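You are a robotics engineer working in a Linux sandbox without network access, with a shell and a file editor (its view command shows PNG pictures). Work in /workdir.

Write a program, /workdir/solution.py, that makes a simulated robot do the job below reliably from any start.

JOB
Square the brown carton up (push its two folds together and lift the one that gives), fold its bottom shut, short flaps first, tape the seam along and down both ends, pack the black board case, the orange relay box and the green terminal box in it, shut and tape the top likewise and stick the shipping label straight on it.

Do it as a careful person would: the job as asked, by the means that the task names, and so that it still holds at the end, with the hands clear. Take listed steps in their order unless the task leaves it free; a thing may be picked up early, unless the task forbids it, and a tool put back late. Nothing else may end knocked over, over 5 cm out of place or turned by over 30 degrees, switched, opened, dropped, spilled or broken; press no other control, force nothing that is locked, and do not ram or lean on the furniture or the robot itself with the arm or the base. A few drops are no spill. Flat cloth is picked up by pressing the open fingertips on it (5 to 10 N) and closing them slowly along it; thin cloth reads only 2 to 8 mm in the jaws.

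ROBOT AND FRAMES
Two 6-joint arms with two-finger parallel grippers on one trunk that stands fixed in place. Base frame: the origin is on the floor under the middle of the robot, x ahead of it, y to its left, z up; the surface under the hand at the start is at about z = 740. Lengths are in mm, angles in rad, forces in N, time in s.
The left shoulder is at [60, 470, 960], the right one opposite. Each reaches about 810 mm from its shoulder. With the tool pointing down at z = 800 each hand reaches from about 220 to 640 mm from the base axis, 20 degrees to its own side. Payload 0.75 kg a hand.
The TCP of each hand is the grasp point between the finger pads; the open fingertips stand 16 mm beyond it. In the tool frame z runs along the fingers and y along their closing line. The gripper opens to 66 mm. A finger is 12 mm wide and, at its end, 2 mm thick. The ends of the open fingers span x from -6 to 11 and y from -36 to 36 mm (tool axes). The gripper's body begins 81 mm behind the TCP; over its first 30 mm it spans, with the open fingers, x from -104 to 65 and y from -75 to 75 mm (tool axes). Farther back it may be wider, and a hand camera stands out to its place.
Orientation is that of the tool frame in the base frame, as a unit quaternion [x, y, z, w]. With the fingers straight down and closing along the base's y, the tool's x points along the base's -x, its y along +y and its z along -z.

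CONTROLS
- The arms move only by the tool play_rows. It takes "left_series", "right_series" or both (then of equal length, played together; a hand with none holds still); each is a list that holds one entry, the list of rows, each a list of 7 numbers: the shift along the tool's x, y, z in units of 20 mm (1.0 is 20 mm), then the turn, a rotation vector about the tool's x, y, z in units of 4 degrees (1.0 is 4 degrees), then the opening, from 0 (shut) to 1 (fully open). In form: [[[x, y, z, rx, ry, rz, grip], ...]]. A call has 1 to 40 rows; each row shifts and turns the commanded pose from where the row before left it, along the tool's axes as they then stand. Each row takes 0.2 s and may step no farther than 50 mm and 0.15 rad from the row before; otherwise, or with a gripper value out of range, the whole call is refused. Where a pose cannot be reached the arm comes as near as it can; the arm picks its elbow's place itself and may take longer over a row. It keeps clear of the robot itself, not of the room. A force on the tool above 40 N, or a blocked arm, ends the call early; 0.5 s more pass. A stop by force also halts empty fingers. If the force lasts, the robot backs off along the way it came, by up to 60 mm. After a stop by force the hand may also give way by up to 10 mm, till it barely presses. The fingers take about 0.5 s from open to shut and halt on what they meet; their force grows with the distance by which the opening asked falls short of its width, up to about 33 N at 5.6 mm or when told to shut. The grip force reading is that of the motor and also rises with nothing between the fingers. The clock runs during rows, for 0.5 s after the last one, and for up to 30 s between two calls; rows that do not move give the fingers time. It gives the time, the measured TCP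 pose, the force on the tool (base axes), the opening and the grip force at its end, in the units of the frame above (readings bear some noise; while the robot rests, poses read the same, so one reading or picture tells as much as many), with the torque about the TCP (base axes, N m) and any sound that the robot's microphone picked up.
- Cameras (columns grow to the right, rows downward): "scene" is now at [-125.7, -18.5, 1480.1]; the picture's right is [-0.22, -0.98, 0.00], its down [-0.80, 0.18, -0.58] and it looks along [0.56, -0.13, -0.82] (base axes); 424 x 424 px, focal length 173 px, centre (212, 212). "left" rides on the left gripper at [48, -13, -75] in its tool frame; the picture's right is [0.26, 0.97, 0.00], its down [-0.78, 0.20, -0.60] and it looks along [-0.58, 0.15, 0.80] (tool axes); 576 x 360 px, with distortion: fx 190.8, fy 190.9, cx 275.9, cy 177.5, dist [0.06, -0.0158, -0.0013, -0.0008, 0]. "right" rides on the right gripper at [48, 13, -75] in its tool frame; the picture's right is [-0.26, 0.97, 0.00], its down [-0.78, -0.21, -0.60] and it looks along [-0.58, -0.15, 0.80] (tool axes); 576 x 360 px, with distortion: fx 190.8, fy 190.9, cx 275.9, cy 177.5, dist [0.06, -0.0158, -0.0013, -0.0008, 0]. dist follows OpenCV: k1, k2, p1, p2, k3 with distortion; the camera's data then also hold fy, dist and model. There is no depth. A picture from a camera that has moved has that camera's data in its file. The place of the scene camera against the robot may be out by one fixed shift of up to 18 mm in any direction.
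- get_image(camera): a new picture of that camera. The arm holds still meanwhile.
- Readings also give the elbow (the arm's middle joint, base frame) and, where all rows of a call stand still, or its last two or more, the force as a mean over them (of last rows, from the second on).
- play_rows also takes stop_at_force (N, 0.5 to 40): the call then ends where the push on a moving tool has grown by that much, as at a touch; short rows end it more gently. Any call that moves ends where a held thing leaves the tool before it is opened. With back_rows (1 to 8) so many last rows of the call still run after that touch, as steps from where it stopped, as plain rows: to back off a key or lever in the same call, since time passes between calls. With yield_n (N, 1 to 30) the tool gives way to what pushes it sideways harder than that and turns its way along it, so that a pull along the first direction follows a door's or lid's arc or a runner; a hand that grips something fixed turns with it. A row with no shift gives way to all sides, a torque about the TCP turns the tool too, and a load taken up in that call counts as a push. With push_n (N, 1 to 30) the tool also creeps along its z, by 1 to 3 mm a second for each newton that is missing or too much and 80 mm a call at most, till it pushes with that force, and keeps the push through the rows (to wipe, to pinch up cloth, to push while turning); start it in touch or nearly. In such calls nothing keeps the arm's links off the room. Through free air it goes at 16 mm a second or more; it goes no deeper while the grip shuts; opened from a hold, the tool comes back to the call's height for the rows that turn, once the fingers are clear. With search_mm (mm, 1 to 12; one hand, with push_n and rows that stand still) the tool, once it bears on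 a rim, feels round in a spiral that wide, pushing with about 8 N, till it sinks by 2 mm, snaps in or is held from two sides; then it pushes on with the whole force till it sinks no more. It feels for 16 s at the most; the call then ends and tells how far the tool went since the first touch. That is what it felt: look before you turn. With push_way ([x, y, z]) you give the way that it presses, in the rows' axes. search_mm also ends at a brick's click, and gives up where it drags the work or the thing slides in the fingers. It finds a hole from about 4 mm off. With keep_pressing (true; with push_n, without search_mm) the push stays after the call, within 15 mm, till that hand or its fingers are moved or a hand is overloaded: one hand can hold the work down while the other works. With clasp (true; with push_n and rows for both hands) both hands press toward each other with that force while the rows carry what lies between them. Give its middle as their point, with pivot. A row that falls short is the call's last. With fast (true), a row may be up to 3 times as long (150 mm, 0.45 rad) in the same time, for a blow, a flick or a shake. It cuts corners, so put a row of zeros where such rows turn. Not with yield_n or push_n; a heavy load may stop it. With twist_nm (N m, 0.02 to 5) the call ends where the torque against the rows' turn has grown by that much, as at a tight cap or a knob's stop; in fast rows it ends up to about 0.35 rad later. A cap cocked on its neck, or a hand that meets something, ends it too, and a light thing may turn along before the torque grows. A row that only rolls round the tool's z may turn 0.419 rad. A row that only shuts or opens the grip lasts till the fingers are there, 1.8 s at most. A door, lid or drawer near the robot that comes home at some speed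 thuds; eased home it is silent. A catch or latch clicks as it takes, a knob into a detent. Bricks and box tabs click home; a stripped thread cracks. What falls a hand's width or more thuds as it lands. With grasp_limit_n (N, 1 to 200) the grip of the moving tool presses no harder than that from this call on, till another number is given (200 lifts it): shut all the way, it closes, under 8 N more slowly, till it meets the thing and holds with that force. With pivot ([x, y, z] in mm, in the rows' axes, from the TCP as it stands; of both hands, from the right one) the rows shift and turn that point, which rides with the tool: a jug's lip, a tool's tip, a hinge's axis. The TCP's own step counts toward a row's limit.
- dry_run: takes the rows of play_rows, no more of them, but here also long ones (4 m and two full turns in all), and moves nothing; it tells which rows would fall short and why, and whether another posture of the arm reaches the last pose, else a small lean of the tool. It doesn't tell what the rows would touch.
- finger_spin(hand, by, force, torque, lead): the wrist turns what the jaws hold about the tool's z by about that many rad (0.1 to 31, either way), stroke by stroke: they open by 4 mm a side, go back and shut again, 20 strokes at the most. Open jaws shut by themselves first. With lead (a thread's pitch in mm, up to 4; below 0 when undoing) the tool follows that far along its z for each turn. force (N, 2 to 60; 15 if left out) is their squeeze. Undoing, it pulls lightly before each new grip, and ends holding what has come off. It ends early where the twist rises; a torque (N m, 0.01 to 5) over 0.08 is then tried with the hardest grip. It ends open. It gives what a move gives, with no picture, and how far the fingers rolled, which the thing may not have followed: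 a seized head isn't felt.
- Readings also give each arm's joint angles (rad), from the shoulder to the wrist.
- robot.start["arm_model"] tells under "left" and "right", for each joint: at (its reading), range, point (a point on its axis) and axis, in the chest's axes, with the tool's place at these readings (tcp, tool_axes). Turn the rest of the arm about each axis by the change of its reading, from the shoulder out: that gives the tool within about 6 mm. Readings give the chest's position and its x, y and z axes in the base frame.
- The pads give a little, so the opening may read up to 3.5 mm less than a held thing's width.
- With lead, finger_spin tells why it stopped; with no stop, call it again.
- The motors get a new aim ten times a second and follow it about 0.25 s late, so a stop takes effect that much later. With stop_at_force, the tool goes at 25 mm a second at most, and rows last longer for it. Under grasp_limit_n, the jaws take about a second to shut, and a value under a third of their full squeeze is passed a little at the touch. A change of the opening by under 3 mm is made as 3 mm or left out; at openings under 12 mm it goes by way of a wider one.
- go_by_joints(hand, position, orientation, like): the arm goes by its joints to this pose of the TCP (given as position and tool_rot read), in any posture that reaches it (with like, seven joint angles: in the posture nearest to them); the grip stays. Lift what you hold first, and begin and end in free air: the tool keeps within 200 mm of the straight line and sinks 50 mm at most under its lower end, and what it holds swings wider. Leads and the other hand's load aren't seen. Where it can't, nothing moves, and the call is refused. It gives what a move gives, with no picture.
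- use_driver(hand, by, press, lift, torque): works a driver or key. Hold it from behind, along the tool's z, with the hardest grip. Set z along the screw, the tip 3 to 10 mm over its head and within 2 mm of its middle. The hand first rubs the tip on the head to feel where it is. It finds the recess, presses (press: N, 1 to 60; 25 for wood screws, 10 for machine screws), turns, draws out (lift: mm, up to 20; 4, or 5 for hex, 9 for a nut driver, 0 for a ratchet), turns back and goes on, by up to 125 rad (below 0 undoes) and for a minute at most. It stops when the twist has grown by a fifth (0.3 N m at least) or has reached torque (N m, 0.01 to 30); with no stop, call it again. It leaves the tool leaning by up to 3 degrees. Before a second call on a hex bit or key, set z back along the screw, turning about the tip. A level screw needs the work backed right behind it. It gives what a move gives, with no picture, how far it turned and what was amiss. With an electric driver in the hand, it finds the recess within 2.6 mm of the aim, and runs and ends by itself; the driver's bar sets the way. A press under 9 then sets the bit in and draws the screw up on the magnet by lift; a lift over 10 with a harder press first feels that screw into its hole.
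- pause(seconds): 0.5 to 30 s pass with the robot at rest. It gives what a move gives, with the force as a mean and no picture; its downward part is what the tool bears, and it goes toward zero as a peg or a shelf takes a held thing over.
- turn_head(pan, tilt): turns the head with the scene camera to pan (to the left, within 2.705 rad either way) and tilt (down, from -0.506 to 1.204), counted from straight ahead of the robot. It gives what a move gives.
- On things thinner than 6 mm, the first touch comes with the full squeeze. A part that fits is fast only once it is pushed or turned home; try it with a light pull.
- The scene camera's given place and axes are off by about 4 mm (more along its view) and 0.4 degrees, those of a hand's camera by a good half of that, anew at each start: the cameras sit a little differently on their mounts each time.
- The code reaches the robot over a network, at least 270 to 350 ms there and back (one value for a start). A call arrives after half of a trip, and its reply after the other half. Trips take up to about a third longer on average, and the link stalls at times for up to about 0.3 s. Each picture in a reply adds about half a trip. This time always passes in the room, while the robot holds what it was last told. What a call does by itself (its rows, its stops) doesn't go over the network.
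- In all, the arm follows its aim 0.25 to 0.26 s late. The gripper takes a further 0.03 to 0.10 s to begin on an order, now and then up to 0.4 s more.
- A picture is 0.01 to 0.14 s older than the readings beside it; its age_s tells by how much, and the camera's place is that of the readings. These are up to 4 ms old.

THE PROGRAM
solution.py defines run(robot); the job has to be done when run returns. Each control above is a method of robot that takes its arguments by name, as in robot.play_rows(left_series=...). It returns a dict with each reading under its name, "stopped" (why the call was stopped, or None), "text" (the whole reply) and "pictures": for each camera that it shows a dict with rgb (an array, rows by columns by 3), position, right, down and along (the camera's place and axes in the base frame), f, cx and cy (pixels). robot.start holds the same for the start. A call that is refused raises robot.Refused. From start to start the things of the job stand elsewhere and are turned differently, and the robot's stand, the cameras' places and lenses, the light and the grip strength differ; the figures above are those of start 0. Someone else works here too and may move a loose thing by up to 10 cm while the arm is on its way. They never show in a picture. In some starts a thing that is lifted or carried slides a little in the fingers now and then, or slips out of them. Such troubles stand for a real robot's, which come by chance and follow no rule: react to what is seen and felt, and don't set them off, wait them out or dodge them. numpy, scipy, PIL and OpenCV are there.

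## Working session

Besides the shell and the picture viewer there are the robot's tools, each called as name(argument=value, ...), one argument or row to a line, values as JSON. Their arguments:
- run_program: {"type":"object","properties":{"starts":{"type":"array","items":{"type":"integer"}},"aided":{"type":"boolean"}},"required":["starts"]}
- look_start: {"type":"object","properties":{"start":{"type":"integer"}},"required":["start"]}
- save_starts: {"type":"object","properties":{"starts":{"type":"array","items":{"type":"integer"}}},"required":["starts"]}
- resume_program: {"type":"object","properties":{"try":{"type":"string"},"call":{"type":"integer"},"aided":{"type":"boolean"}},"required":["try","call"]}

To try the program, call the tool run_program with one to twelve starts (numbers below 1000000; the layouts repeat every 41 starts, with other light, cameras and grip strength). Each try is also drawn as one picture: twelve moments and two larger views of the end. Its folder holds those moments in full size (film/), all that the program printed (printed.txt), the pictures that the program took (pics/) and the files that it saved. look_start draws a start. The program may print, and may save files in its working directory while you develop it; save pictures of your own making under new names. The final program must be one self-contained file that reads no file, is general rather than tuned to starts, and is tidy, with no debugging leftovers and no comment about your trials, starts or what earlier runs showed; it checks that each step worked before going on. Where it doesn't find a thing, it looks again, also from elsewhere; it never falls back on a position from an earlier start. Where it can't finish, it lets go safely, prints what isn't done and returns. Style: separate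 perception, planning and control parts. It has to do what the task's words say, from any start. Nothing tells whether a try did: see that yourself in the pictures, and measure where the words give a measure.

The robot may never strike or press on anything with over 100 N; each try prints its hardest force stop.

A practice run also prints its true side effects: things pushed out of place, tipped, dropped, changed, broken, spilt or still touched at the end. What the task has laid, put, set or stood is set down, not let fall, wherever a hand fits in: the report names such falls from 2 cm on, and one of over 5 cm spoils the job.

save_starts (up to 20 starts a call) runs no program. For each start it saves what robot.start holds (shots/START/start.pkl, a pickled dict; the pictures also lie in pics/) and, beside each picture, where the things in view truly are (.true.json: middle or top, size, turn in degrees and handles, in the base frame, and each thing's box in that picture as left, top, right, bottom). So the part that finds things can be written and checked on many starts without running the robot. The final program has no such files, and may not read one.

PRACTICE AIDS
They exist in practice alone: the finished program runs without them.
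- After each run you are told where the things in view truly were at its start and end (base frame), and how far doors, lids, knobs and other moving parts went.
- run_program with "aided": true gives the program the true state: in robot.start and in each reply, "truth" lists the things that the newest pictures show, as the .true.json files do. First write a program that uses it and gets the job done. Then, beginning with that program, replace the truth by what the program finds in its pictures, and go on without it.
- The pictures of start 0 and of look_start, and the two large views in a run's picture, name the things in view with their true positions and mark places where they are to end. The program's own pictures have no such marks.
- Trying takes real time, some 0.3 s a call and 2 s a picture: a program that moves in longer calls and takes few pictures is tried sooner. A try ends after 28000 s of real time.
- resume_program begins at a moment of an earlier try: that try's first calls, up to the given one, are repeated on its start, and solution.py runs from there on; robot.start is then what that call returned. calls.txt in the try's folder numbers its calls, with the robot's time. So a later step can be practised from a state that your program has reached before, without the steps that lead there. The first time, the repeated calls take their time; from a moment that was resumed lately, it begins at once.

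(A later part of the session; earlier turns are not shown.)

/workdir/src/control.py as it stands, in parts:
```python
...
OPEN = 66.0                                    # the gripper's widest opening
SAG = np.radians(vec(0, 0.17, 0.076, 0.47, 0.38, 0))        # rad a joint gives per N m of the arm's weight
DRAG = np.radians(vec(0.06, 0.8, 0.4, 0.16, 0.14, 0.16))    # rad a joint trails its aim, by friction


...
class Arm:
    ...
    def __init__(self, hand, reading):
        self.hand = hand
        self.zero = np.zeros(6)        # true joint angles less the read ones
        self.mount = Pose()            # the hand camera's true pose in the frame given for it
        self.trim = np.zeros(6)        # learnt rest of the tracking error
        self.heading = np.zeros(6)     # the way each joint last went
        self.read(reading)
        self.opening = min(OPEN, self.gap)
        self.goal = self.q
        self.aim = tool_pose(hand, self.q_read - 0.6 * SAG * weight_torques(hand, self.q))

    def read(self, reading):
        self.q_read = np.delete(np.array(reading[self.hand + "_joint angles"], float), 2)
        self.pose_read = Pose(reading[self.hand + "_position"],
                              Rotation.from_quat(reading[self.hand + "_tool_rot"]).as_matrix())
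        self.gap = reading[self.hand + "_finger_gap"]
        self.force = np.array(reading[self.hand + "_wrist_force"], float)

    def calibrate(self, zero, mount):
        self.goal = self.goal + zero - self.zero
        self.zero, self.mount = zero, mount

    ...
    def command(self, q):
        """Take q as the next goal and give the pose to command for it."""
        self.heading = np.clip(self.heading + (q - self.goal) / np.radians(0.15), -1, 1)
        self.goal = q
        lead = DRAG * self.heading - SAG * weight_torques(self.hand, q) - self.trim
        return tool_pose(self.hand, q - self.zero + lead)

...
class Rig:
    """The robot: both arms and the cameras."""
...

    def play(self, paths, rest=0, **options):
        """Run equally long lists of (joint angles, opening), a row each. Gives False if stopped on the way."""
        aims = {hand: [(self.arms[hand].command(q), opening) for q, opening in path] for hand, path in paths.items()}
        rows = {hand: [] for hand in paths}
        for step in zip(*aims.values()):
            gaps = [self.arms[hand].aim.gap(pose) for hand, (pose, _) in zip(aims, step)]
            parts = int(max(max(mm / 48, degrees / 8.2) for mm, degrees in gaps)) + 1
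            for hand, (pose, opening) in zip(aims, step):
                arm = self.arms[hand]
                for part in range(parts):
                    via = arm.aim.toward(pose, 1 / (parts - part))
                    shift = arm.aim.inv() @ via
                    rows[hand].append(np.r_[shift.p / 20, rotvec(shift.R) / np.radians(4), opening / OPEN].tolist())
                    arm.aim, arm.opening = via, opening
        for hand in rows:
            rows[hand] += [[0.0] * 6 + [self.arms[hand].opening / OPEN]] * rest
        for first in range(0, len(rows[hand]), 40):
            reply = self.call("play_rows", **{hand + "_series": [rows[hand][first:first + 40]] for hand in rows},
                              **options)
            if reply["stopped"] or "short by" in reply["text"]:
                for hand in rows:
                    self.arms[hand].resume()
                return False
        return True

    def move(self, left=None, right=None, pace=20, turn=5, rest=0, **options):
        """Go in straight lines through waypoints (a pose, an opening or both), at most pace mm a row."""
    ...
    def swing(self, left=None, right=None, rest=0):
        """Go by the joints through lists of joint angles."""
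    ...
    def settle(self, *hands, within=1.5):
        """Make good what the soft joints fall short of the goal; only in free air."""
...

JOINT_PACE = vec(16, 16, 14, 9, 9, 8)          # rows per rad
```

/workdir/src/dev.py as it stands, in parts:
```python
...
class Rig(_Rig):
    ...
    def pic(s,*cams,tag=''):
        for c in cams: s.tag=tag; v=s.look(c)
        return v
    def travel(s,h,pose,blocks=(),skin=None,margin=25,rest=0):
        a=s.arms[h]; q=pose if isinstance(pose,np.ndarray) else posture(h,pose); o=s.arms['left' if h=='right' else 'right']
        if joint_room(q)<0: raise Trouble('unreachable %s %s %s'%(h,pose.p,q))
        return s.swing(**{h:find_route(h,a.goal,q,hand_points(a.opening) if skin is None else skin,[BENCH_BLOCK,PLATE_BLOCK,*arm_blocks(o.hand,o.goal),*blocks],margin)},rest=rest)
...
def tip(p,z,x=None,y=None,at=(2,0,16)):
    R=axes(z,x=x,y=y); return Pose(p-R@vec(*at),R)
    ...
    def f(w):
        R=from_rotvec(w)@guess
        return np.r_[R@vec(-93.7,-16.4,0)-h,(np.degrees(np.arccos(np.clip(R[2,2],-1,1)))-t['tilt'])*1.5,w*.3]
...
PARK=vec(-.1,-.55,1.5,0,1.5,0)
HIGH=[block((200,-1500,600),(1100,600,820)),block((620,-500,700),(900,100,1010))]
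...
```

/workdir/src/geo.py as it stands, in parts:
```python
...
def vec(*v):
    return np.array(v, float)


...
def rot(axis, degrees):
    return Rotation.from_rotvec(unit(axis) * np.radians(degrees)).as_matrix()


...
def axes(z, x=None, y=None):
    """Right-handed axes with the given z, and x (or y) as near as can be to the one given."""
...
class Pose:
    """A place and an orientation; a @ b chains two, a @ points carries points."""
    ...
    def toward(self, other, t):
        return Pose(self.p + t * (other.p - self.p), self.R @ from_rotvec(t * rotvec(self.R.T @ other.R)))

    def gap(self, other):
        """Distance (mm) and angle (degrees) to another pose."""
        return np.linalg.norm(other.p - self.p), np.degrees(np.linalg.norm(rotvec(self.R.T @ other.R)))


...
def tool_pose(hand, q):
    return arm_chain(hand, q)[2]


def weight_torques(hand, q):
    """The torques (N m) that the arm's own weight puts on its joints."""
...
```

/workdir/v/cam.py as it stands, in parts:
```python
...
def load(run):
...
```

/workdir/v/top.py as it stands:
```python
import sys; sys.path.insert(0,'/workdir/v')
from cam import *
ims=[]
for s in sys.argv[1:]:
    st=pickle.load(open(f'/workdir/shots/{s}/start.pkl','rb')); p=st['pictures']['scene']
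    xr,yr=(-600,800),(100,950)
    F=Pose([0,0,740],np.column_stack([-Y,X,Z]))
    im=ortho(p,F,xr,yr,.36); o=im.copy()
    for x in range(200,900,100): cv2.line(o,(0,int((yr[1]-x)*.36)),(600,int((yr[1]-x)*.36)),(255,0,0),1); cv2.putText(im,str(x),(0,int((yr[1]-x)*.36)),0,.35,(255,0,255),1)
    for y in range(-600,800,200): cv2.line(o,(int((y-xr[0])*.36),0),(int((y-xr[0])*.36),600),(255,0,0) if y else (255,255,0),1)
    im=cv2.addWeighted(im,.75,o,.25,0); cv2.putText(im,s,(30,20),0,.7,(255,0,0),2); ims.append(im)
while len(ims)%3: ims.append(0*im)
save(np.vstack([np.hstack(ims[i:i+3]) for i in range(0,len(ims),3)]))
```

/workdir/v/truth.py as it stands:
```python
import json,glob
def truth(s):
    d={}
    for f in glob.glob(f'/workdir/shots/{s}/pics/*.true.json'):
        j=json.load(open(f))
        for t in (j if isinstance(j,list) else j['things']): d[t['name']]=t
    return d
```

```bash
cd /workdir && cat exp/sq.py; echo ------; cat exp/e11.py; echo -----; cat v/lib.py v/show.py; ls exp runs cal v; python3 - <<'E'
import json
t=json.load(open('shots/34/'+[f for f in __import__('os').listdir('shots/34') if f.endswith('.true.json')][0])) if any(f.endswith('.true.json') for f in __import__('os').listdir('shots/34')) else None
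print(t)
E
ls shots/34 shots/34/*
```

```text
def square(b,shift=70,pics=False):
    t=b.T['brown carton']; C=Pose([*t['centre'][:2],740],rot(Z,t['yaw'])); v=C.R[:,1]
    def L(s,z,til=25): return (tip(C@vec(s,0,z),rot(v,-til)@-Z,x=-v),0)
    def fork(s,z,t=30,g=66):
        R=axes(rot(v,t)@-Z,x=-v); side=1 if R[2,1]<0 else -1
        return (Pose(C@vec(s,0,z)-R@vec(2,side*g/2,16),R),g/66)
    def P(*c):
        if pics:
            for x in c: b.pic(x)
    b.go(left=L(-125,60),right=fork(280,70),step=40,quiet=True)
    b.go(left=L(-122,14),right=fork(272,16),step=15,quiet=True)
    b.go(left=L(-120,0),right=fork(270,2),step=8,hold=1)
    P('right')
    b.go(left=L(-110,1),right=fork(258,4),step=4,hold=1)
    b.go(left=L(-102,1),right=fork(244,6),step=4,hold=1)
    b.go(left=L(-100,1),right=fork(238,35),step=6,hold=1)
    P('scene','right')
    def at(th,press=0):
        a=np.radians(th); sh=np.interp(th,[15,80],[0,shift]); k=vec(110+sh+150*np.cos(a),5+150*np.sin(a))
        if th<=60: d=np.interp(th,[20,55],[10,34]); p=k-d*vec(.5,.866)-vec(np.interp(th,[15,50],[10,0]),0)
        else: r=(30+press)/np.sin(a); p=k-r*vec(np.cos(a),np.sin(a))
        back=np.interp(th,[90,120],[0,90])
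        return L(-110+sh+np.interp(th,[15,50],[8,0])-back,np.interp(th,[20,60,90,120],[2,8,8,30]),np.interp(th,[40,80],[25,45])),fork(*p)
    for th in (25,35,45,60,75,85,95,105,115,122):
        l,r=at(th,np.interp(th,[75,90],[0,5])); b.go(left=l,right=r,step=10,hold=1)
        if th in (60,95,122): P('scene','right')
    b.go(right=[at(t,0)[1] for t in (110,100,90,80)],step=8,hold=1)
    b.go(left=L(-150,60,45),right=fork(200+shift,190),step=15,hold=1)
    P('scene')
------
def run(robot):
    b=Rig(robot); p=calibrate(b,False); C=lying(*p[:3])
    for h,s in (('left',-60),('right',200)):
        for t,x in ((30,X),(45,-X)):
            P=tip(C@vec(s,0,40),rot(X,t*SENSE[h])@-Z,x=-X if x[0]<0 else rot(Z,40)@-X)
            b.travel(h,P,HIGH[1:]); b.move(**{h:0.}); b.settle(h,within=1)
            b.move(**{h:P.shifted(-22*Z)},pace=8); b.settle(h,within=1)
            for k in range(4):
                b.move(**{h:P.shifted((-28-3*k)*Z)},pace=3); log('   tip z %.1f'%((b.arms[h].pose@vec(2,0,16))[2]-740))
            b.move(**{h:P.shifted(60*Z)})
        b.travel(h,PARK,HIGH[1:])
-----
import sys; sys.path.insert(0,'/workdir/v')
from cam import load,save
from truth import truth
import pickle,glob,time
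for _f in open('/workdir/src/ORDER').read().split(): exec(compile(open('/workdir/src/%s.py'%_f).read(),_f,'exec'))
np.set_printoptions(precision=2,suppress=True,linewidth=200)
def view_of(r,zero=None,mount=None):
    arm=None
    if r['cam']!='scene':
        arm=Arm(r['cam'],r['last'])
        if zero is None and 'cal' in r: zero,mount=r['cal'][0],Pose(*r['cal'][1:])
        if zero is not None: arm.calibrate(zero,mount)
    return View(r['pic'],arm)
def start(s): return pickle.load(open(f'/workdir/shots/{s}/start.pkl','rb'))
__all__=[k for k in list(globals()) if not k.startswith('__')]
import sys,pickle,glob,numpy as np,cv2
# show.py run cols scale [indices]
sys.path.insert(0,'/workdir/v')
from cam import load
run=sys.argv[1]; rec=load(run); cols=int(sys.argv[2]); sc=float(sys.argv[3])
idx=range(len(rec))
if len(sys.argv)>4:
    idx=[]
    for a in sys.argv[4:]:
        if ':' in a: x,y=a.split(':'); idx+=list(range(len(rec)))[slice(int(x) if x else None,int(y) if y else None)]
        elif a.lstrip('-').isdigit(): idx.append(int(a)%len(rec))
        else: idx+=[i for i,r in enumerate(rec) if a in r['tag'] or a==r['cam']]
W,H=int(576*sc),int(360*sc); ims=[]
for i in idx:
    r=rec[i]; p=r['pic']; im=p['rgb']
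    if isinstance(im,bytes): im=cv2.imdecode(np.frombuffer(im,np.uint8),1)
    if r['cam']=='scene':
        d=np.array([400,-150,850.])-p['position']; z=d@p['along']; u=p['cx']+p['f']*(d@p['right'])/z; v=p['cy']+p['f']*(d@p['down'])/z
        k=W/(p['f']*1000/z); M=np.array([[k,0,W/2-k*u],[0,k,H/2-k*v]]); im=cv2.warpAffine(im,M,(W,H),flags=cv2.INTER_CUBIC)
    else:
        im=cv2.resize(im[::-1,::-1] if p['down'][2]>-.3 else im,(W,H),interpolation=cv2.INTER_CUBIC if sc>1 else cv2.INTER_AREA)
    im=np.ascontiguousarray(im); cv2.putText(im,f"{i} #{r['n']} {r['cam'][0]} {r['tag']}",(4,14),0,.5,(255,255,0),1,cv2.LINE_AA); ims.append(im)
while len(ims)%cols: ims.append(np.zeros((H,W,3),np.uint8))
cv2.imwrite('v/a.png',np.vstack([np.hstack(ims[i:i+cols]) for i in range(0,len(ims),cols)])[:,:,::-1]); print(run,len(rec))
cal:
333_115_978_367_-198_986.pkl
376_181_1002_330_-126_1050.pkl

exp:
cal.py
e1.py
e10.py
e11.py
e2.py
e3.py
e4.py
e5.py
e6.py
e7.py
e8.py
e9.py
sq.py

runs:
002_start1
004_start0
005_start3
006_start5
007_start7
008_start7
009_start7
010_start7
011_start7
012_start7
013_start48
013_start7
014_start34
015_start34
016_start17
016_start34
017_start17
017_start34

v:
a.png
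b.png
c2.py
c3.py
c4.py
c5.py
cal_016_start17.pkl
cal_016_start34.pkl
cam.py
fit0.py
fit1.py
kin_fit.py
lib.py
mont.py
show.py
t4.py
t5.py
top.py
track.py
track2.py
track3.py
truth.py
None
shots/34/start.pkl

shots/34:
pics
start.pkl

shots/34/pics:
000_left.json
000_left.png
000_left.true.json
000_right.json
000_right.png
000_right.true.json
000_scene.json
000_scene.png
000_scene.true.json
```

View /workdir/start0/pics/000_scene.png

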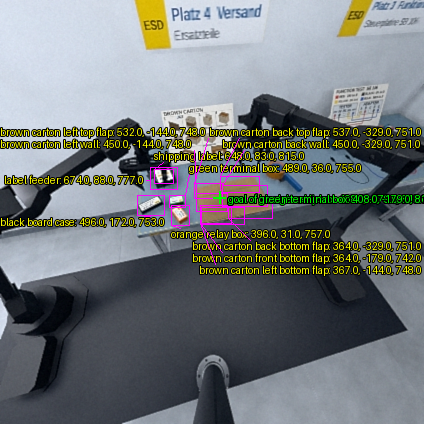

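```bash
cd /workdir && python3 -c "
import json
for t in json.load(open('shots/34/pics/000_scene.true.json')): print(t)
" 2>&1 | cut -c1-420; ls runs/017_start34 runs/017_start34/film; cat v/truth.py; tail -30 runs/017_start34/log.txt
```

```text
time_s
things
runs/017_start34:
calls.pkl
calls.txt
film
film.png
log.txt
pics
printed.txt
recs.pkl
solution.py

runs/017_start34/film:
00_0s.png
01_10s.png
02_23s.png
03_46s.png
04_62s.png
05_79s.png
06_92s.png
07_114s.png
08_127s.png
09_151s.png
10_169s.png
11_187s.png
import json,glob
def truth(s):
    d={}
    for f in glob.glob(f'/workdir/shots/{s}/pics/*.true.json'):
        j=json.load(open(f))
        for t in (j if isinstance(j,list) else j['things']): d[t['name']]=t
    return d
#68 R(340 -350 797) e(0 1 -1)0 F(2 -0 4)  Lw=2.0 
#69 R(339 -351 798) e(-1 0 0)0 F(8 -0 -6)  Lw=2.0 
#70 R(337 -351 774) e(-3 -0 -1)1 F(-1 -2 4)  Lw=2.0 
#71 R(342 -351 776) e(2 1 1)0 F(-6 0 4)  Lw=2.0 
#72 R(341 -351 776) e(1 1 0)0 F(1 2 2)  Lw=2.0 
#73 R(339 -352 769) e(-1 -1 -0)0 F(-2 -0 6)  Lw=2.0 
   tip z 15.0
#74 R(339 -353 766) e(-0 -2 -0)0 F(-1 -1 5)  Lw=2.0 |carton (329 -143 746) y-85 t2 
   tip z 11.7
#75 R(340 -353 766) e(-0 -2 2)0 F(-7 -3 17)  Lw=2.0 
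   tip z 11.1
#76 R(341 -352 766) e(2 -1 5)1 F(-8 -6 25)  Lw=2.0 |carton (330 -143 746) y-85 t2 
   tip z 11.3
#77 R(341 -352 858) e(1 -1 0)1 F(0 1 -7)  Lw=2.0 |carton (330 -142 742) y-85 t0 
#78 R(340 -355 795) e(0 0 0)0 F(1 -0 3)  Lw=2.0 
#79 R(340 -356 794) e(-0 -0 -0)0 F(1 -0 3)  Lw=2.0 
#80 R(342 -356 773) e(1 -0 1)0 F(-5 -1 6)  Lw=2.0 
#81 R(339 -355 772) e(-1 0 -1)0 F(3 -1 2)  Lw=2.0 
#82 R(343 -356 774) e(3 -0 2)1 F(-2 0 -6)  Lw=2.0 
#83 R(339 -355 772) e(-1 0 -1)1 F(1 1 3)  Lw=2.0 
#84 R(337 -355 765) e(-4 0 -1)1 F(-4 0 5)  Lw=2.0 
   tip z 13.8
#85 R(338 -356 762) e(-2 -0 -2)0 F(-4 -0 7)  Lw=2.0 |carton (329 -143 746) y-84 t2 
   tip z 10.3
#86 R(338 -355 761) e(-2 0 1)0 F(-7 -2 16)  Lw=2.0 
   tip z 9.9
#87 R(339 -356 761) e(-1 -0 4)1 F(-9 -4 23)  Lw=2.0 
   tip z 10.0
#88 R(340 -356 855) e(0 -1 0)0 F(1 0 -7)  Lw=2.0 |carton (329 -143 742) y-84 t0 
#89 R(326 -496 1266) e(2 1 -2)1 F(1 -0 -6)  
```

```bash
cd /workdir && python3 -c "
import json
for t in json.load(open('shots/34/pics/000_scene.true.json'))['things']: print(t)
" 2>&1 | cut -c1-520; cd v; python3 top.py 34 17 0 5; ls -la *.png
```

```text
{'name': 'brown carton', 'centre': [329.0, -143.0, 742.0], 'size': [220.0, 96.0, 4.0], 'yaw': -85.0, 'tilt': 0, 'foot_top_z': [740.0, 743.0]}
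{'name': 'black board case', 'centre': [471.0, 205.0, 753.0], 'size': [120.0, 54.0, 26.0], 'yaw': 152.0, 'tilt': 0, 'foot_top_z': [740.0, 766.0], 'box': [182, 197, 203, 218]}
{'name': 'brown carton inside', 'top': [287.0, -147.0, 818.0], 'size': [208.0, 138.0], 'yaw': -85.0}
{'name': 'orange relay box', 'centre': [323.0, 215.0, 757.0], 'size': [82.0, 50.0, 34.0], 'yaw': -132.0, 'tilt': 0, 'foot_top_z': [740.0, 774.0], 'box': [176, 220, 194, 239]}
{'name': 'green terminal box', 'centre': [419.0, 95.0, 755.0], 'size': [72.0, 46.0, 30.0], 'yaw': -76.0, 'tilt': 0, 'foot_top_z': [740.0, 770.0], 'box': [204, 211, 219, 222]}
{'name': 'shipping label', 'centre': [595.0, 108.0, 815.0], 'size': [76.0, 114.0, 0.0], 'yaw': -95.0, 'tilt': 0, 'foot_top_z': [814.0, 816.0], 'box': [204, 177, 222, 193]}
{'name': 'brown carton left wall', 'centre': [326.0, -108.0, 748.0], 'moves': 'turns', 'axis': [-1.0, -0.09, 0.0], 'pivot': [332.0, -183.0, 749.0], 'now': 2.0, 'shut_open': [90.0, 0.0], 'box': [234, 228, 268, 245]}
{'name': 'brown carton left top flap', 'centre': [408.0, -101.0, 748.0], 'handles': [[438.0, -98.0, 748.0]], 'moves': 'turns', 'axis': [-0.09, 1.0, -0.03], 'pivot': [370.0, -104.0, 748.0], 'now': 0.0, 'shut_open': [90.0, 0.0], 'box': [235, 216, 264, 229]}
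{'name': 'brown carton left bottom flap', 'centre': [244.0, -115.0, 748.0], 'handles': [[216.0, -142.0, 749.0]], 'moves': 'turns', 'axis': [0.09, -1.0, 0.03], 'pivot': [282.0, -112.0, 748.0], 'now': 0.0, 'shut_open': [90.0, 0.0], 'box': [236, 244, 270, 259]}
{'name': 'brown carton front top flap', 'centre': [415.0, -136.0, 742.0], 'handles': [[445.0, -133.0, 742.0]], 'moves': 'turns', 'axis': [0.09, -1.0, 0.0], 'pivot': [377.0, -139.0, 742.0], 'now': 0.0, 'shut_open': [90.0, 0.0]}
{'name': 'brown carton front bottom flap', 'centre': [243.0, -151.0, 742.0], 'handles': [[210.0, -118.0, 742.0]], 'moves': 'turns', 'axis': [-0.09, 1.0, 0.0], 'pivot': [281.0, -147.0, 742.0], 'now': 0.0, 'shut_open': [90.0, 0.0]}
{'name': 'brown carton back wall', 'centre': [342.0, -293.0, 751.0], 'moves': 'turns', 'axis': [-1.0, -0.09, 0.0], 'pivot': [352.0, -402.0, 749.0], 'now': 178.0, 'shut_open': [90.0, 0.0], 'box': [265, 228, 316, 247]}
{'name': 'label feeder', 'centre': [620.0, 105.0, 777.0], 'size': [120.0, 118.0, 75.0], 'yaw': -95.0, 'tilt': 0, 'foot_top_z': [740.0, 815.0], 'box': [202, 175, 226, 198]}
{'name': 'brown carton back top flap', 'centre': [428.0, -285.0, 751.0], 'handles': [[458.0, -282.0, 751.0]], 'moves': 'turns', 'axis': [-0.09, 1.0, 0.0], 'pivot': [390.0, -288.0, 751.0], 'now': 0.0, 'shut_open': [90.0, 0.0], 'box': [263, 216, 308, 229]}
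{'name': 'brown carton back bottom flap', 'centre': [256.0, -300.0, 751.0], 'handles': [[230.0, -338.0, 751.0]], 'moves': 'turns', 'axis': [0.09, -1.0, 0.0], 'pivot': [294.0, -297.0, 751.0], 'now': 0.0, 'shut_open': [90.0, 0.0], 'box': [269, 245, 321, 263]}
-rw-r--r-- 1 agent agent 1565175 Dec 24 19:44 a.png
-rw-r--r-- 1 agent agent 1374327 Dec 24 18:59 b.png
```

View /workdir/runs/017_start34/film.png

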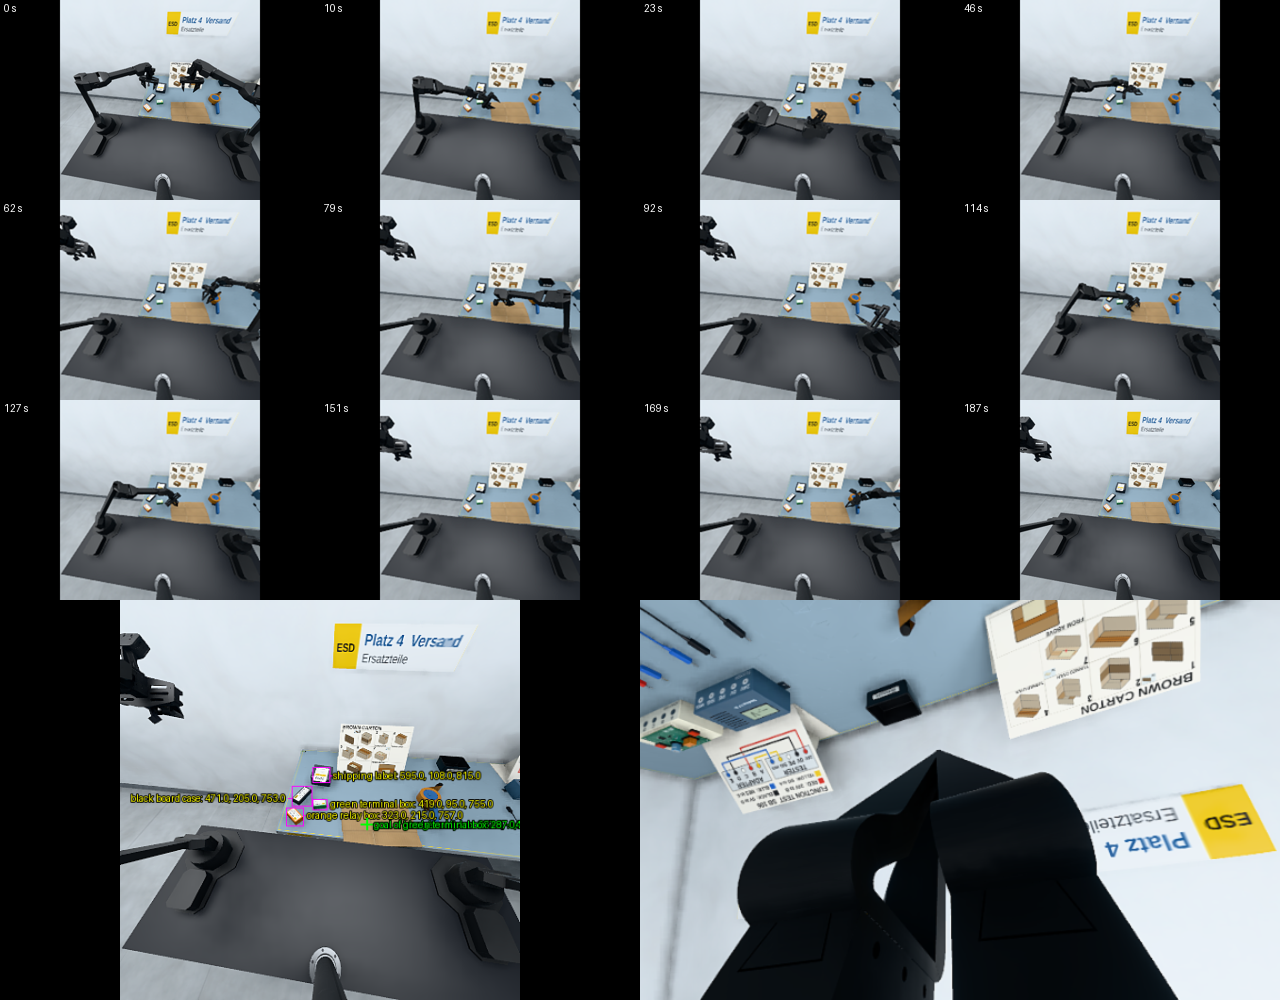

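```bash
cd /workdir && python3 - <<'E'
s=open('src/control.py').read()
s=s.replace("""SAG = np.radians(vec(0, 0.17, 0.076, 0.47, 0.38, 0))        # rad a joint gives per N m of the arm's weight
DRAG = np.radians(vec(0.06, 0.8, 0.4, 0.16, 0.14, 0.16))    # rad a joint trails its aim, by friction
""","""SAG = np.radians(vec(0, 0.15, 0.125, 0.42, 0.1, 0))         # rad a joint gives per N m of the arm's weight
DRAG = np.radians(vec(0.09, 0.15, 0.35, 0.18, 0.2, 0.22))   # rad a joint trails its aim, by friction
LOAD_DRAG = np.radians(vec(0, 0.088, 0, 0, 0, 0))           # and that much more per N m
JOINT_PACE = vec(16, 16, 14, 9, 9, 8)                       # rows per rad
""")
s=s.replace("""

JOINT_PACE = vec(16, 16, 14, 9, 9, 8)          # rows per rad
""","")
s=s.replace("""        lead = DRAG * self.heading - SAG * weight_torques(self.hand, q) - self.trim
""","""        torques = weight_torques(self.hand, q)
        lead = (DRAG + LOAD_DRAG * np.abs(torques)) * self.heading - SAG * torques - self.trim
""")
s=s.replace("""        self.aim = tool_pose(hand, self.q_read - 0.6 * SAG * weight_torques(hand, self.q))
""","""        self.aim = Pose(self.pose_read.p + vec(1, 0, 7.5), axes(-Z, x=self.pose_read.R[:, 0]))
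""")
s=s.replace('''    def play(self, paths, rest=0, **options):
        """Run equally long lists of (joint angles, opening), a row each. Gives False if stopped on the way."""
''','''    def play(self, paths, rest=0, ease=True, **options):
        """Run equally long lists of (joint angles, opening), a row each. Gives False if stopped on the way."""
''')
s=s.replace('''        for step in zip(*aims.values()):
            gaps = [self.arms[hand].aim.gap(pose) for hand, (pose, _) in zip(aims, step)]
            parts = int(max(max(mm / 48, degrees / 8.2) for mm, degrees in gaps)) + 1
            for hand, (pose, opening) in zip(aims, step):
                arm = self.arms[hand]
                for part in range(parts):
                    via = arm.aim.toward(pose, 1 / (parts - part))
''','''        steps = list(zip(*aims.values()))
        for step in steps:
            gaps = [self.arms[hand].aim.gap(pose) for hand, (pose, _) in zip(aims, step)]
            size = max(max(mm / 48, degrees / 8.2) for mm, degrees in gaps)
            shares = [1 / left for left in range(int(size) + 1, 0, -1)]
            if ease and step is steps[-1] and size > 0.03:
                shares[-1:] = [0.55, 0.67, 1]
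            for hand, (pose, opening) in zip(aims, step):
                arm = self.arms[hand]
                for share in shares:
                    via = arm.aim.toward(pose, share)
''')
open('src/control.py','w').write(s)
E
cat > exp/sq.py <<'E'
def square(b,C,shift=70,pics=False,top=122):
    """C: frame on the table under the front wall's middle"""
    v=C.R[:,1]
    def L(s,z,til=25): return (tip(C@vec(s,0,z),rot(v,-til)@-Z,x=-v),0)
    def fork(s,z,t=30,g=66):
        R=axes(rot(v,t)@-Z,x=-v); side=1 if R[2,1]<0 else -1
        return (Pose(C@vec(s,0,z)-R@vec(2,side*g/2,16),R),g)
    def P(*c):
        if pics: b.pic(*c)
    b.travel('left',L(-125,70)[0],HIGH[1:]); b.travel('right',fork(280,80)[0],HIGH[1:])
    b.move(left=L(-122,14),right=fork(272,16),pace=12); b.settle('left','right')
    b.move(left=L(-120,2.5),right=fork(270,4),pace=4); b.settle('left','right')
    P('right')
    b.move(left=L(-110,2.5),right=fork(258,5),pace=4)
    b.move(left=L(-104,2.5),right=fork(244,7),pace=4)
    b.move(left=L(-102,2.5),right=fork(238,35),pace=6)
    P('scene','right')
    def at(th,press=0):
        a=np.radians(th); sh=np.interp(th,[15,80],[0,shift]); k=vec(110+sh+150*np.cos(a),5+150*np.sin(a))
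        if th<=60: d=np.interp(th,[20,55],[10,34]); p=k-d*vec(.5,.866)-vec(np.interp(th,[15,50],[10,0]),0)
        else: r=(30+press)/np.sin(a); p=k-r*vec(np.cos(a),np.sin(a))
        back=np.interp(th,[90,120],[0,90])
        return L(-110+sh+np.interp(th,[15,50],[8,0])-back,np.interp(th,[20,60,90,120],[3,8,8,30]),np.interp(th,[40,80],[25,45])),fork(*p)
    for th in (25,35,45,60,75,85,95,105,115,top):
        l,r=at(th,np.interp(th,[75,90],[0,5])); b.move(left=l,right=r,pace=10)
        if th in (60,95,top): P('scene','right')
    b.move(right=[at(t,0)[1] for t in (110,100,90,80)],pace=8)
    b.move(left=L(-150,60,45),right=fork(200+shift,190),pace=15)
    P('scene')
E
cat > exp/e12.py <<'E'
exec(open('/workdir/exp/sq.py').read())
def run(robot):
    b=Rig(robot); p=calibrate(b); b.swing(left=[PARK],right=[PARK])
    square(b,Pose((*p[:2],740),rot(Z,p[2])),pics=True)
E
./mk exp/e12.py
```

```text
19:54:17
```

run_program(
  starts=[34,17],
  aided=true,
)

```text
start 34: the program ran to its end; ended at 60 s after 34 calls; force stops 1, the hardest at 40 N; side effects: none; picture: runs/018_start34/film.png
truly, at the start (base frame, mm): brown carton middle [329.0, -143.0, 742.0], turned -85.0 degrees; black board case middle [471.0, 205.0, 753.0], turned 152.0 degrees; brown carton inside top [287.0, -147.0, 818.0], turned -85.0 degrees; orange relay box middle [323.0, 215.0, 757.0], turned -132.0 degrees; green terminal box middle [419.0, 95.0, 755.0], turned -76.0 degrees; shipping label middle [595.0, 108.0, 815.0], turned -95.0 degrees; brown carton left wall middle [326.0, -108.0, 748.0], turned to 2.0 degrees (shut 90.0, open 0.0); brown carton left top flap middle [408.0, -101.0, 748.0], turned to 0.0 degrees (shut 90.0, open 0.0); brown carton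 left bottom flap middle [244.0, -115.0, 748.0], turned to 0.0 degrees (shut 90.0, open 0.0); brown carton front top flap middle [415.0, -136.0, 742.0], turned to 0.0 degrees (shut 90.0, open 0.0); brown carton front bottom flap middle [243.0, -151.0, 742.0], turned to 0.0 degrees (shut 90.0, open 0.0); brown carton back wall middle [342.0, -293.0, 751.0], turned to 178.0 degrees (shut 90.0, open 0.0); label feeder middle [620.0, 105.0, 777.0], turned -95.0 degrees; brown carton back top flap middle [428.0, -285.0, 751.0], turned to 0.0 degrees (shut 90.0, open 0.0); brown carton back bottom flap middle [256.0, -300.0, 751.0], turned to 0.0 degrees (shut 90.0, open 0.0)
truly, at the end (base frame, mm): brown carton middle [327.0, -122.0, 742.0], turned -85.0 degrees; black board case middle [471.0, 205.0, 753.0], turned 152.0 degrees; brown carton inside top [285.0, -126.0, 819.0], turned -85.0 degrees; orange relay box middle [323.0, 215.0, 757.0], turned -132.0 degrees; green terminal box middle [419.0, 95.0, 755.0], turned -76.0 degrees; shipping label middle [595.0, 108.0, 815.0], turned -95.0 degrees; brown carton left wall middle [324.0, -87.0, 748.0], turned to 2.0 degrees (shut 90.0, open 0.0); brown carton left top flap middle [406.0, -80.0, 748.0], turned to 0.3 degrees (shut 90.0, open 0.0); brown carton left bottom flap middle [242.0, -94.0, 748.0], turned to 0.3 degrees (shut 90.0, open 0.0); brown carton front top flap middle [413.0, -114.0, 742.0], turned to -0.0 degrees (shut 90.0, open 0.0); brown carton front bottom flap middle [241.0, -129.0, 742.0], turned to -0.0 degrees (shut 90.0, open 0.0); brown carton right wall middle [343.0, -306.0, 744.0], turned to 2.0 degrees (shut 90.0, open 0.0); brown carton back wall middle [340.0, -271.0, 751.0], turned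 to 178.0 degrees (shut 90.0, open 0.0); brown carton right bottom flap middle [261.0, -313.0, 744.0], turned to -0.0 degrees (shut 90.0, open 0.0); brown carton back top flap middle [426.0, -264.0, 751.0], turned to 0.5 degrees (shut 90.0, open 0.0); brown carton back bottom flap middle [254.0, -279.0, 751.0], turned to 0.4 degrees (shut 90.0, open 0.0)
truly, parts that move: brown carton left wall turns from 90 (shut) to 0 (open) degrees: 2 at the start, 2 to 2.2 on the way, 2 at the end; brown carton left top flap turns from 90 (shut) to 0 (open) degrees: 0 at the start, 0 to 0.3 on the way, 0.3 at the end; brown carton left bottom flap turns from 90 (shut) to 0 (open) degrees: 0 at the start, 0 to 0.3 on the way, 0.3 at the end; brown carton front top flap turns from 90 (shut) to 0 (open) degrees: 0 at the start, -0.1 to 0 on the way, -0 at the end; brown carton front bottom flap turns from 90 (shut) to 0 (open) degrees: 0 at the start, 0 to 0 on the way, -0 at the end; brown carton back wall turns from 90 (shut) to 0 (open) degrees: 178 at the start, 177.8 to 178 on the way, 178 at the end; brown carton back top flap turns from 90 (shut) to 0 (open) degrees: 0 at the start, 0 to 0.5 on the way, 0.5 at the end; brown carton back bottom flap turns from 90 (shut) to 0 (open) degrees: 0 at the start, 0 to 0.4 on the way, 0.4 at the end

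start 17: the program ran to its end; ended at 62 s after 34 calls; force stops 1, the hardest at 40 N; side effects: none; picture: runs/018_start17/film.png
truly, at the start (base frame, mm): brown carton middle [425.0, -135.0, 742.0], turned -90.0 degrees; black board case middle [479.0, 236.0, 753.0], turned 173.0 degrees; brown carton inside top [383.0, -135.0, 818.0], turned -90.0 degrees; orange relay box middle [367.0, 69.0, 757.0], turned 174.0 degrees; green terminal box middle [341.0, 196.0, 755.0], turned 75.0 degrees; shipping label middle [535.0, 110.0, 815.0], turned -90.0 degrees; brown carton back bottom flap middle [339.0, -285.0, 751.0], turned to 0.0 degrees (shut 90.0, open 0.0); brown carton front bottom flap middle [339.0, -135.0, 742.0], turned to 0.0 degrees (shut 90.0, open 0.0); brown carton back wall middle [425.0, -285.0, 751.0], turned to 178.0 degrees (shut 90.0, open 0.0); brown carton left bottom flap middle [343.0, -100.0, 748.0], turned to 0.0 degrees (shut 90.0, open 0.0); brown carton left wall middle [425.0, -100.0, 748.0], turned to 2.0 degrees (shut 90.0, open 0.0); brown carton back top flap middle [511.0, -285.0, 751.0], turned to 0.0 degrees (shut 90.0, open 0.0); brown carton front top flap middle [511.0, -135.0, 742.0], turned to 0.0 degrees (shut 90.0, open 0.0); brown carton left top flap middle [507.0, -100.0, 748.0], turned to 0.0 degrees (shut 90.0, open 0.0); label feeder middle [561.0, 110.0, 777.0], turned -90.0 degrees; blue tape gun middle [449.0, -533.0, 769.0], turned 5.0 degrees
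truly, at the end (base frame, mm): brown carton middle [435.0, -84.0, 742.0], turned -93.0 degrees; black board case middle [479.0, 236.0, 753.0], turned 173.0 degrees; brown carton inside top [393.0, -83.0, 818.0], turned -93.0 degrees; orange relay box middle [367.0, 70.0, 757.0], turned 175.0 degrees; green terminal box middle [341.0, 196.0, 755.0], turned 75.0 degrees; shipping label middle [535.0, 110.0, 815.0], turned -90.0 degrees; brown carton left wall middle [437.0, -42.0, 776.0], turned to 24.1 degrees (shut 90.0, open 0.0); brown carton left bottom flap middle [354.0, -39.0, 776.0], turned to 0.0 degrees (shut 90.0, open 0.0); brown carton left top flap middle [519.0, -46.0, 776.0], turned to 0.0 degrees (shut 90.0, open 0.0); brown carton front bottom flap middle [348.0, -81.0, 742.0], turned to 0.1 degrees (shut 90.0, open 0.0); label feeder middle [561.0, 110.0, 777.0], turned -90.0 degrees; brown carton right wall middle [427.0, -264.0, 773.0], turned to 24.1 degrees (shut 90.0, open 0.0); brown carton back wall middle [429.0, -221.0, 807.0], turned to 155.9 degrees (shut 90.0, open 0.0); brown carton right top flap middle [509.0, -267.0, 772.0], turned to -0.0 degrees (shut 90.0, open 0.0); brown carton back top flap middle [515.0, -225.0, 807.0], turned to 0.0 degrees (shut 90.0, open 0.0); brown carton right bottom flap middle [344.0, -260.0, 772.0], turned to -0.0 degrees (shut 90.0, open 0.0)
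truly, parts that move: brown carton back bottom flap turns from 90 (shut) to 0 (open) degrees: 0 at the start, 0 to 0 on the way, 0 at the end; brown carton front bottom flap turns from 90 (shut) to 0 (open) degrees: 0 at the start, 0 to 0.1 on the way, 0.1 at the end; brown carton back wall turns from 90 (shut) to 0 (open) degrees: 178 at the start, 107.5 to 178 on the way, 155.9 at the end; brown carton left bottom flap turns from 90 (shut) to 0 (open) degrees: 0 at the start, 0 to 0 on the way, 0 at the end; brown carton left wall turns from 90 (shut) to 0 (open) degrees: 2 at the start, 2 to 72.5 on the way, 24.1 at the end; brown carton back top flap turns from 90 (shut) to 0 (open) degrees: 0 at the start, 0 to 0 on the way, 0 at the end; brown carton front top flap turns from 90 (shut) to 0 (open) degrees: 0 at the start, 0 to 0 on the way, 0 at the end; brown carton left top flap turns from 90 (shut) to 0 (open) degrees: 0 at the start, 0 to 0 on the way, 0 at the end
```

```bash
cd /workdir && ./lg 0 018_start34; ./lg 0 018_start17; python3 v/show.py 018_start17 3 0.8
```

```text
19:55:56
runs/018_start34
#1 L(321 496 1268) e(-3 -1 1)0 F(4 2 7) R(323 -498 1267) e(-1 -1 -1)0 F(4 -1 8)  |carton (329 -143 742) y-85 t0 
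#2 L(316 -14 826) e(0 -1 2)0 F(0 -1 4)  Lw=2.0 
#3 R(345 -402 850) e(1 1 -0)0 F(0 -0 4)  Lw=2.0 |gun (490 -509 769) y-13 t0 
#4 L(316 -16 768) e(1 -0 -0)0 F(-5 8 4) R(344 -395 785) e(0 0 -2)1 F(3 -1 4)  Lw=2.0 
#5 R(343 -395 787) e(-1 0 1)1 F(-1 -0 -7)  Lw=2.0 
#6 R(348 -395 787) e(4 -0 1)1 F(-3 -0 3)  Lw=2.0 
#7 L(316 -17 770) e(1 -1 1)1 F(8 -10 -7) R(341 -396 784) e(-4 -1 -2)1 F(2 0 1)  Lw=2.0 
#8 L(316 -19 758) e(-0 -1 1)0 F(-5 8 4) R(341 -393 774) e(-3 0 -0)1 F(1 0 4)  Lw=2.0 
#9 R(344 -393 773) e(0 0 -1)0 F(-7 2 2)  Lw=2.0 
#10 pic right 
#11 L(317 -26 755) e(0 2 -2)0 F(-6 10 3) R(344 -384 775) e(1 -2 -0)0 F(5 -3 -6)  Lw=2.0 |carton (329 -144 742) y-85 t0 
#12 L(319 -28 755) e(2 6 -2)1 F(-10 21 9) R(348 -383 776) e(6 -16 -2)2 F(7 -12 -6)  Lw=2.0 |carton (332 -144 742) y-85 t0 
#13 L(320 -28 754) e(3 8 -3)1 F(-13 25 12) R(349 -381 805) e(7 -20 -1)2 F(5 -14 -6)  Lw=2.0 |carton (332 -144 751) y-85 t5 
#14 pic scene 
#15 pic right 
#16 L(324 -31 755) e(6 13 -4)1 F(-15 31 17) R(349 -383 826) e(7 -17 -1)2 F(0 -11 -6)  Lw=2.0 |carton (335 -147 757) y-85 t8 
#17 L(325 -32 755) e(7 21 -5)2 F(5 -6 2) R(350 -384 830) e(8 -20 -14)2 F(2 -2 4)  Lw=2.0 |carton (336 -148 758) y-85 t9 stopped in row 2 (left hand): the force on the tool passed its limit a
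#18 L(321 -60 768) e(2 0 7)1 F(-6 9 2) R(343 -359 859) e(1 -2 1)1 F(0 -1 -7)  Lw=2.0 |carton (333 -173 790) y-85 t20 
#19 L(326 -72 768) e(6 3 7)1 F(1 1 2) R(343 -346 877) e(3 -6 1)1 F(-0 -3 -5)  Lw=2.0 |carton (336 -181 801) y-85 t26 
#20 pic scene 
#21 pic right 
#22 L(332 -79 758) e(11 10 -2)1 F(0 7 0) R(346 -341 894) e(7 -12 4)2 F(0 -8 -2)  Lw=2.0 |carton (341 -186 801) y-86 t30 
#23 L(339 -77 754) e(18 16 -5)2 F(-1 11 2) R(352 -336 897) e(14 -22 5)3 F(-2 -18 7)  Lw=2.1 |carton (347 -184 799) y-87 t32 
#24 L(342 -60 754) e(22 19 -9)3 F(10 -1 -15) R(355 -320 894) e(18 -27 5)3 F(-5 -22 11)  Lw=2.1 |carton (350 -168 798) y-87 t31 
#25 pic scene 
#26 pic right 
#27 L(335 -29 754) e(17 19 -16)3 F(13 -7 -20) R(348 -293 889) e(13 -19 4)2 F(-5 -16 9)  Lw=2.1 |carton (343 -138 796) y-87 t30 
#28 L(324 -1 754) e(8 17 -24)3 F(16 -12 -28) R(345 -270 879) e(12 -13 3)2 F(-5 -13 6)  Lw=2.1 |carton (334 -111 794) y-85 t28 
#29 L(321 14 755) e(6 17 -26)3 F(18 -14 -32) R(345 -259 870) e(12 -13 3)2 F(-4 -13 6)  Lw=2.2 |carton (331 -97 791) y-84 t27 
#30 pic scene 
#31 pic right 
#32 R(340 -324 894) e(1 1 1)0 F(8 2 -5)  Lw=2.2 |carton (326 -114 782) y-85 t21 
#33 L(314 13 821) e(1 -3 10)2 F(5 -8 -8) R(344 -394 961) e(0 -1 1)1 F(1 0 -6)  Lw=2.0 |carton (327 -122 742) y-85 t0 
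#34 pic scene 
19:55:56
runs/018_start17
#1 L(323 494 1268) e(-1 -2 0)0 F(5 -1 6) R(322 -496 1267) e(-2 0 -1)0 F(1 1 -2)  |carton (425 -135 742) y-90 t0 
#2 L(426 -2 827) e(1 -1 2)0 F(-8 10 2)  Lw=2.0 
#3 R(428 -390 850) e(1 1 -1)1 F(1 -0 4)  Lw=2.0 |gun (449 -533 769) y5 t0 
#4 L(424 -5 770) e(-0 -2 2)0 F(-7 8 4) R(428 -381 786) e(1 2 -1)1 F(1 -1 4)  Lw=2.0 
#5 L(425 -4 769) e(0 -1 1)1 F(12 -13 -6) R(427 -383 787) e(-0 0 0)0 F(1 1 -7)  Lw=2.0 
#6 L(425 -5 757) e(1 0 0)0 F(-9 10 4) R(431 -383 776) e(3 -1 1)1 F(-1 -1 4)  Lw=2.0 
#7 R(424 -381 773) e(-4 1 -2)1 F(-0 -1 3)  Lw=2.0 
#8 R(430 -382 774) e(2 -0 0)0 F(2 -0 -6)  Lw=2.0 
#9 R(427 -382 775) e(-1 -0 0)1 F(8 -2 -7)  Lw=2.0 
#10 pic right 
#11 L(425 -13 756) e(0 2 -1)0 F(-8 8 4) R(426 -371 776) e(-1 -2 0)0 F(6 -0 -7)  Lw=2.0 
#12 L(431 -14 756) e(6 7 -1)1 F(-12 16 5) R(429 -370 777) e(2 -15 -1)2 F(5 -6 -8)  Lw=2.0 |carton (430 -134 742) y-91 t0 
#13 L(434 -13 757) e(9 10 -0)1 F(-12 18 7) R(430 -368 804) e(3 -18 -2)2 F(3 -8 -7)  Lw=2.0 |carton (432 -134 750) y-91 t4 
#14 pic scene 
#15 pic right 
#16 L(439 -17 756) e(14 15 -2)1 F(-12 19 7) R(431 -369 827) e(4 -15 -0)2 F(0 -6 -6)  Lw=2.1 Rw=2.1 |carton (436 -136 757) y-92 t8 
#17 L(444 -21 757) e(19 20 -3)2 F(-14 24 8) R(432 -370 843) e(5 -19 -1)2 F(0 -8 -5)  Lw=2.1 Rw=2.1 |carton (440 -140 762) y-92 t10 
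#18 L(448 -25 756) e(23 23 -4)2 F(-15 27 9) R(433 -370 858) e(6 -26 -0)3 F(0 -11 -3)  Lw=2.2 Rw=2.2 |carton (443 -143 766) y-93 t13 
#19 L(458 -29 755) e(33 32 -6)3 F(4 10 2) R(439 -371 878) e(12 -43 2)5 F(-1 -18 -2)  Lw=2.2 Rw=2.2 |carton (452 -148 772) y-94 t16 
#20 pic scene 
#21 pic right 
#22 L(461 -46 753) e(35 30 -7)3 F(2 11 4) R(436 -338 898) e(9 -21 8)3 F(-1 -8 5)  Lw=57.2 Rw=57.2 |carton (451 -171 742) y-95 t0 
#23 L(464 -47 752) e(39 34 -7)4 F(-1 15 8) R(440 -331 903) e(13 -29 12)4 F(-11 -16 22)  Lw=61.4 Rw=61.4 |carton (454 -173 742) y-95 t0 
#24 L(454 -42 756) e(29 24 -7)3 F(15 -6 -10) R(447 -310 912) e(20 -28 22)5 F(-11 -16 33)  Lw=70.5 Rw=70.5 |carton (451 -168 744) y-91 t1 
#25 pic scene 
#26 pic right 
#27 L(437 -37 768) e(12 -2 -2)2 F(-8 9 5) R(454 -293 919) e(27 -31 34)7 F(3 -1 1)  Lw=72.5 Rw=72.5 |carton (445 -161 743) y-86 t0 stopped in row 5 (right hand): the force on the tool passed its limit 
#28 L(448 9 783) e(23 15 5)3 F(10 -0 -6) R(446 -278 889) e(20 -34 13)5 F(1 -15 15)  Lw=50.7 Rw=50.7 |carton (450 -97 742) y-91 t0 
#29 L(450 24 788) e(25 15 7)3 F(12 -0 -5) R(443 -264 877) e(17 -30 9)4 F(-6 -15 10)  Lw=43.9 Rw=43.9 |carton (451 -71 742) y-92 t0 
#30 pic scene 
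#31 pic right 
#32 R(425 -313 898) e(-2 -0 5)1 F(9 2 -3)  Lw=24.1 Rw=24.1 |carton (435 -84 742) y-93 t0 
#33 L(428 27 818) e(4 -3 7)1 F(9 -8 -8) R(425 -383 964) e(-3 -2 3)1 F(2 1 -6)  Lw=24.1 Rw=24.1 
#34 pic scene 
018_start17 10
```

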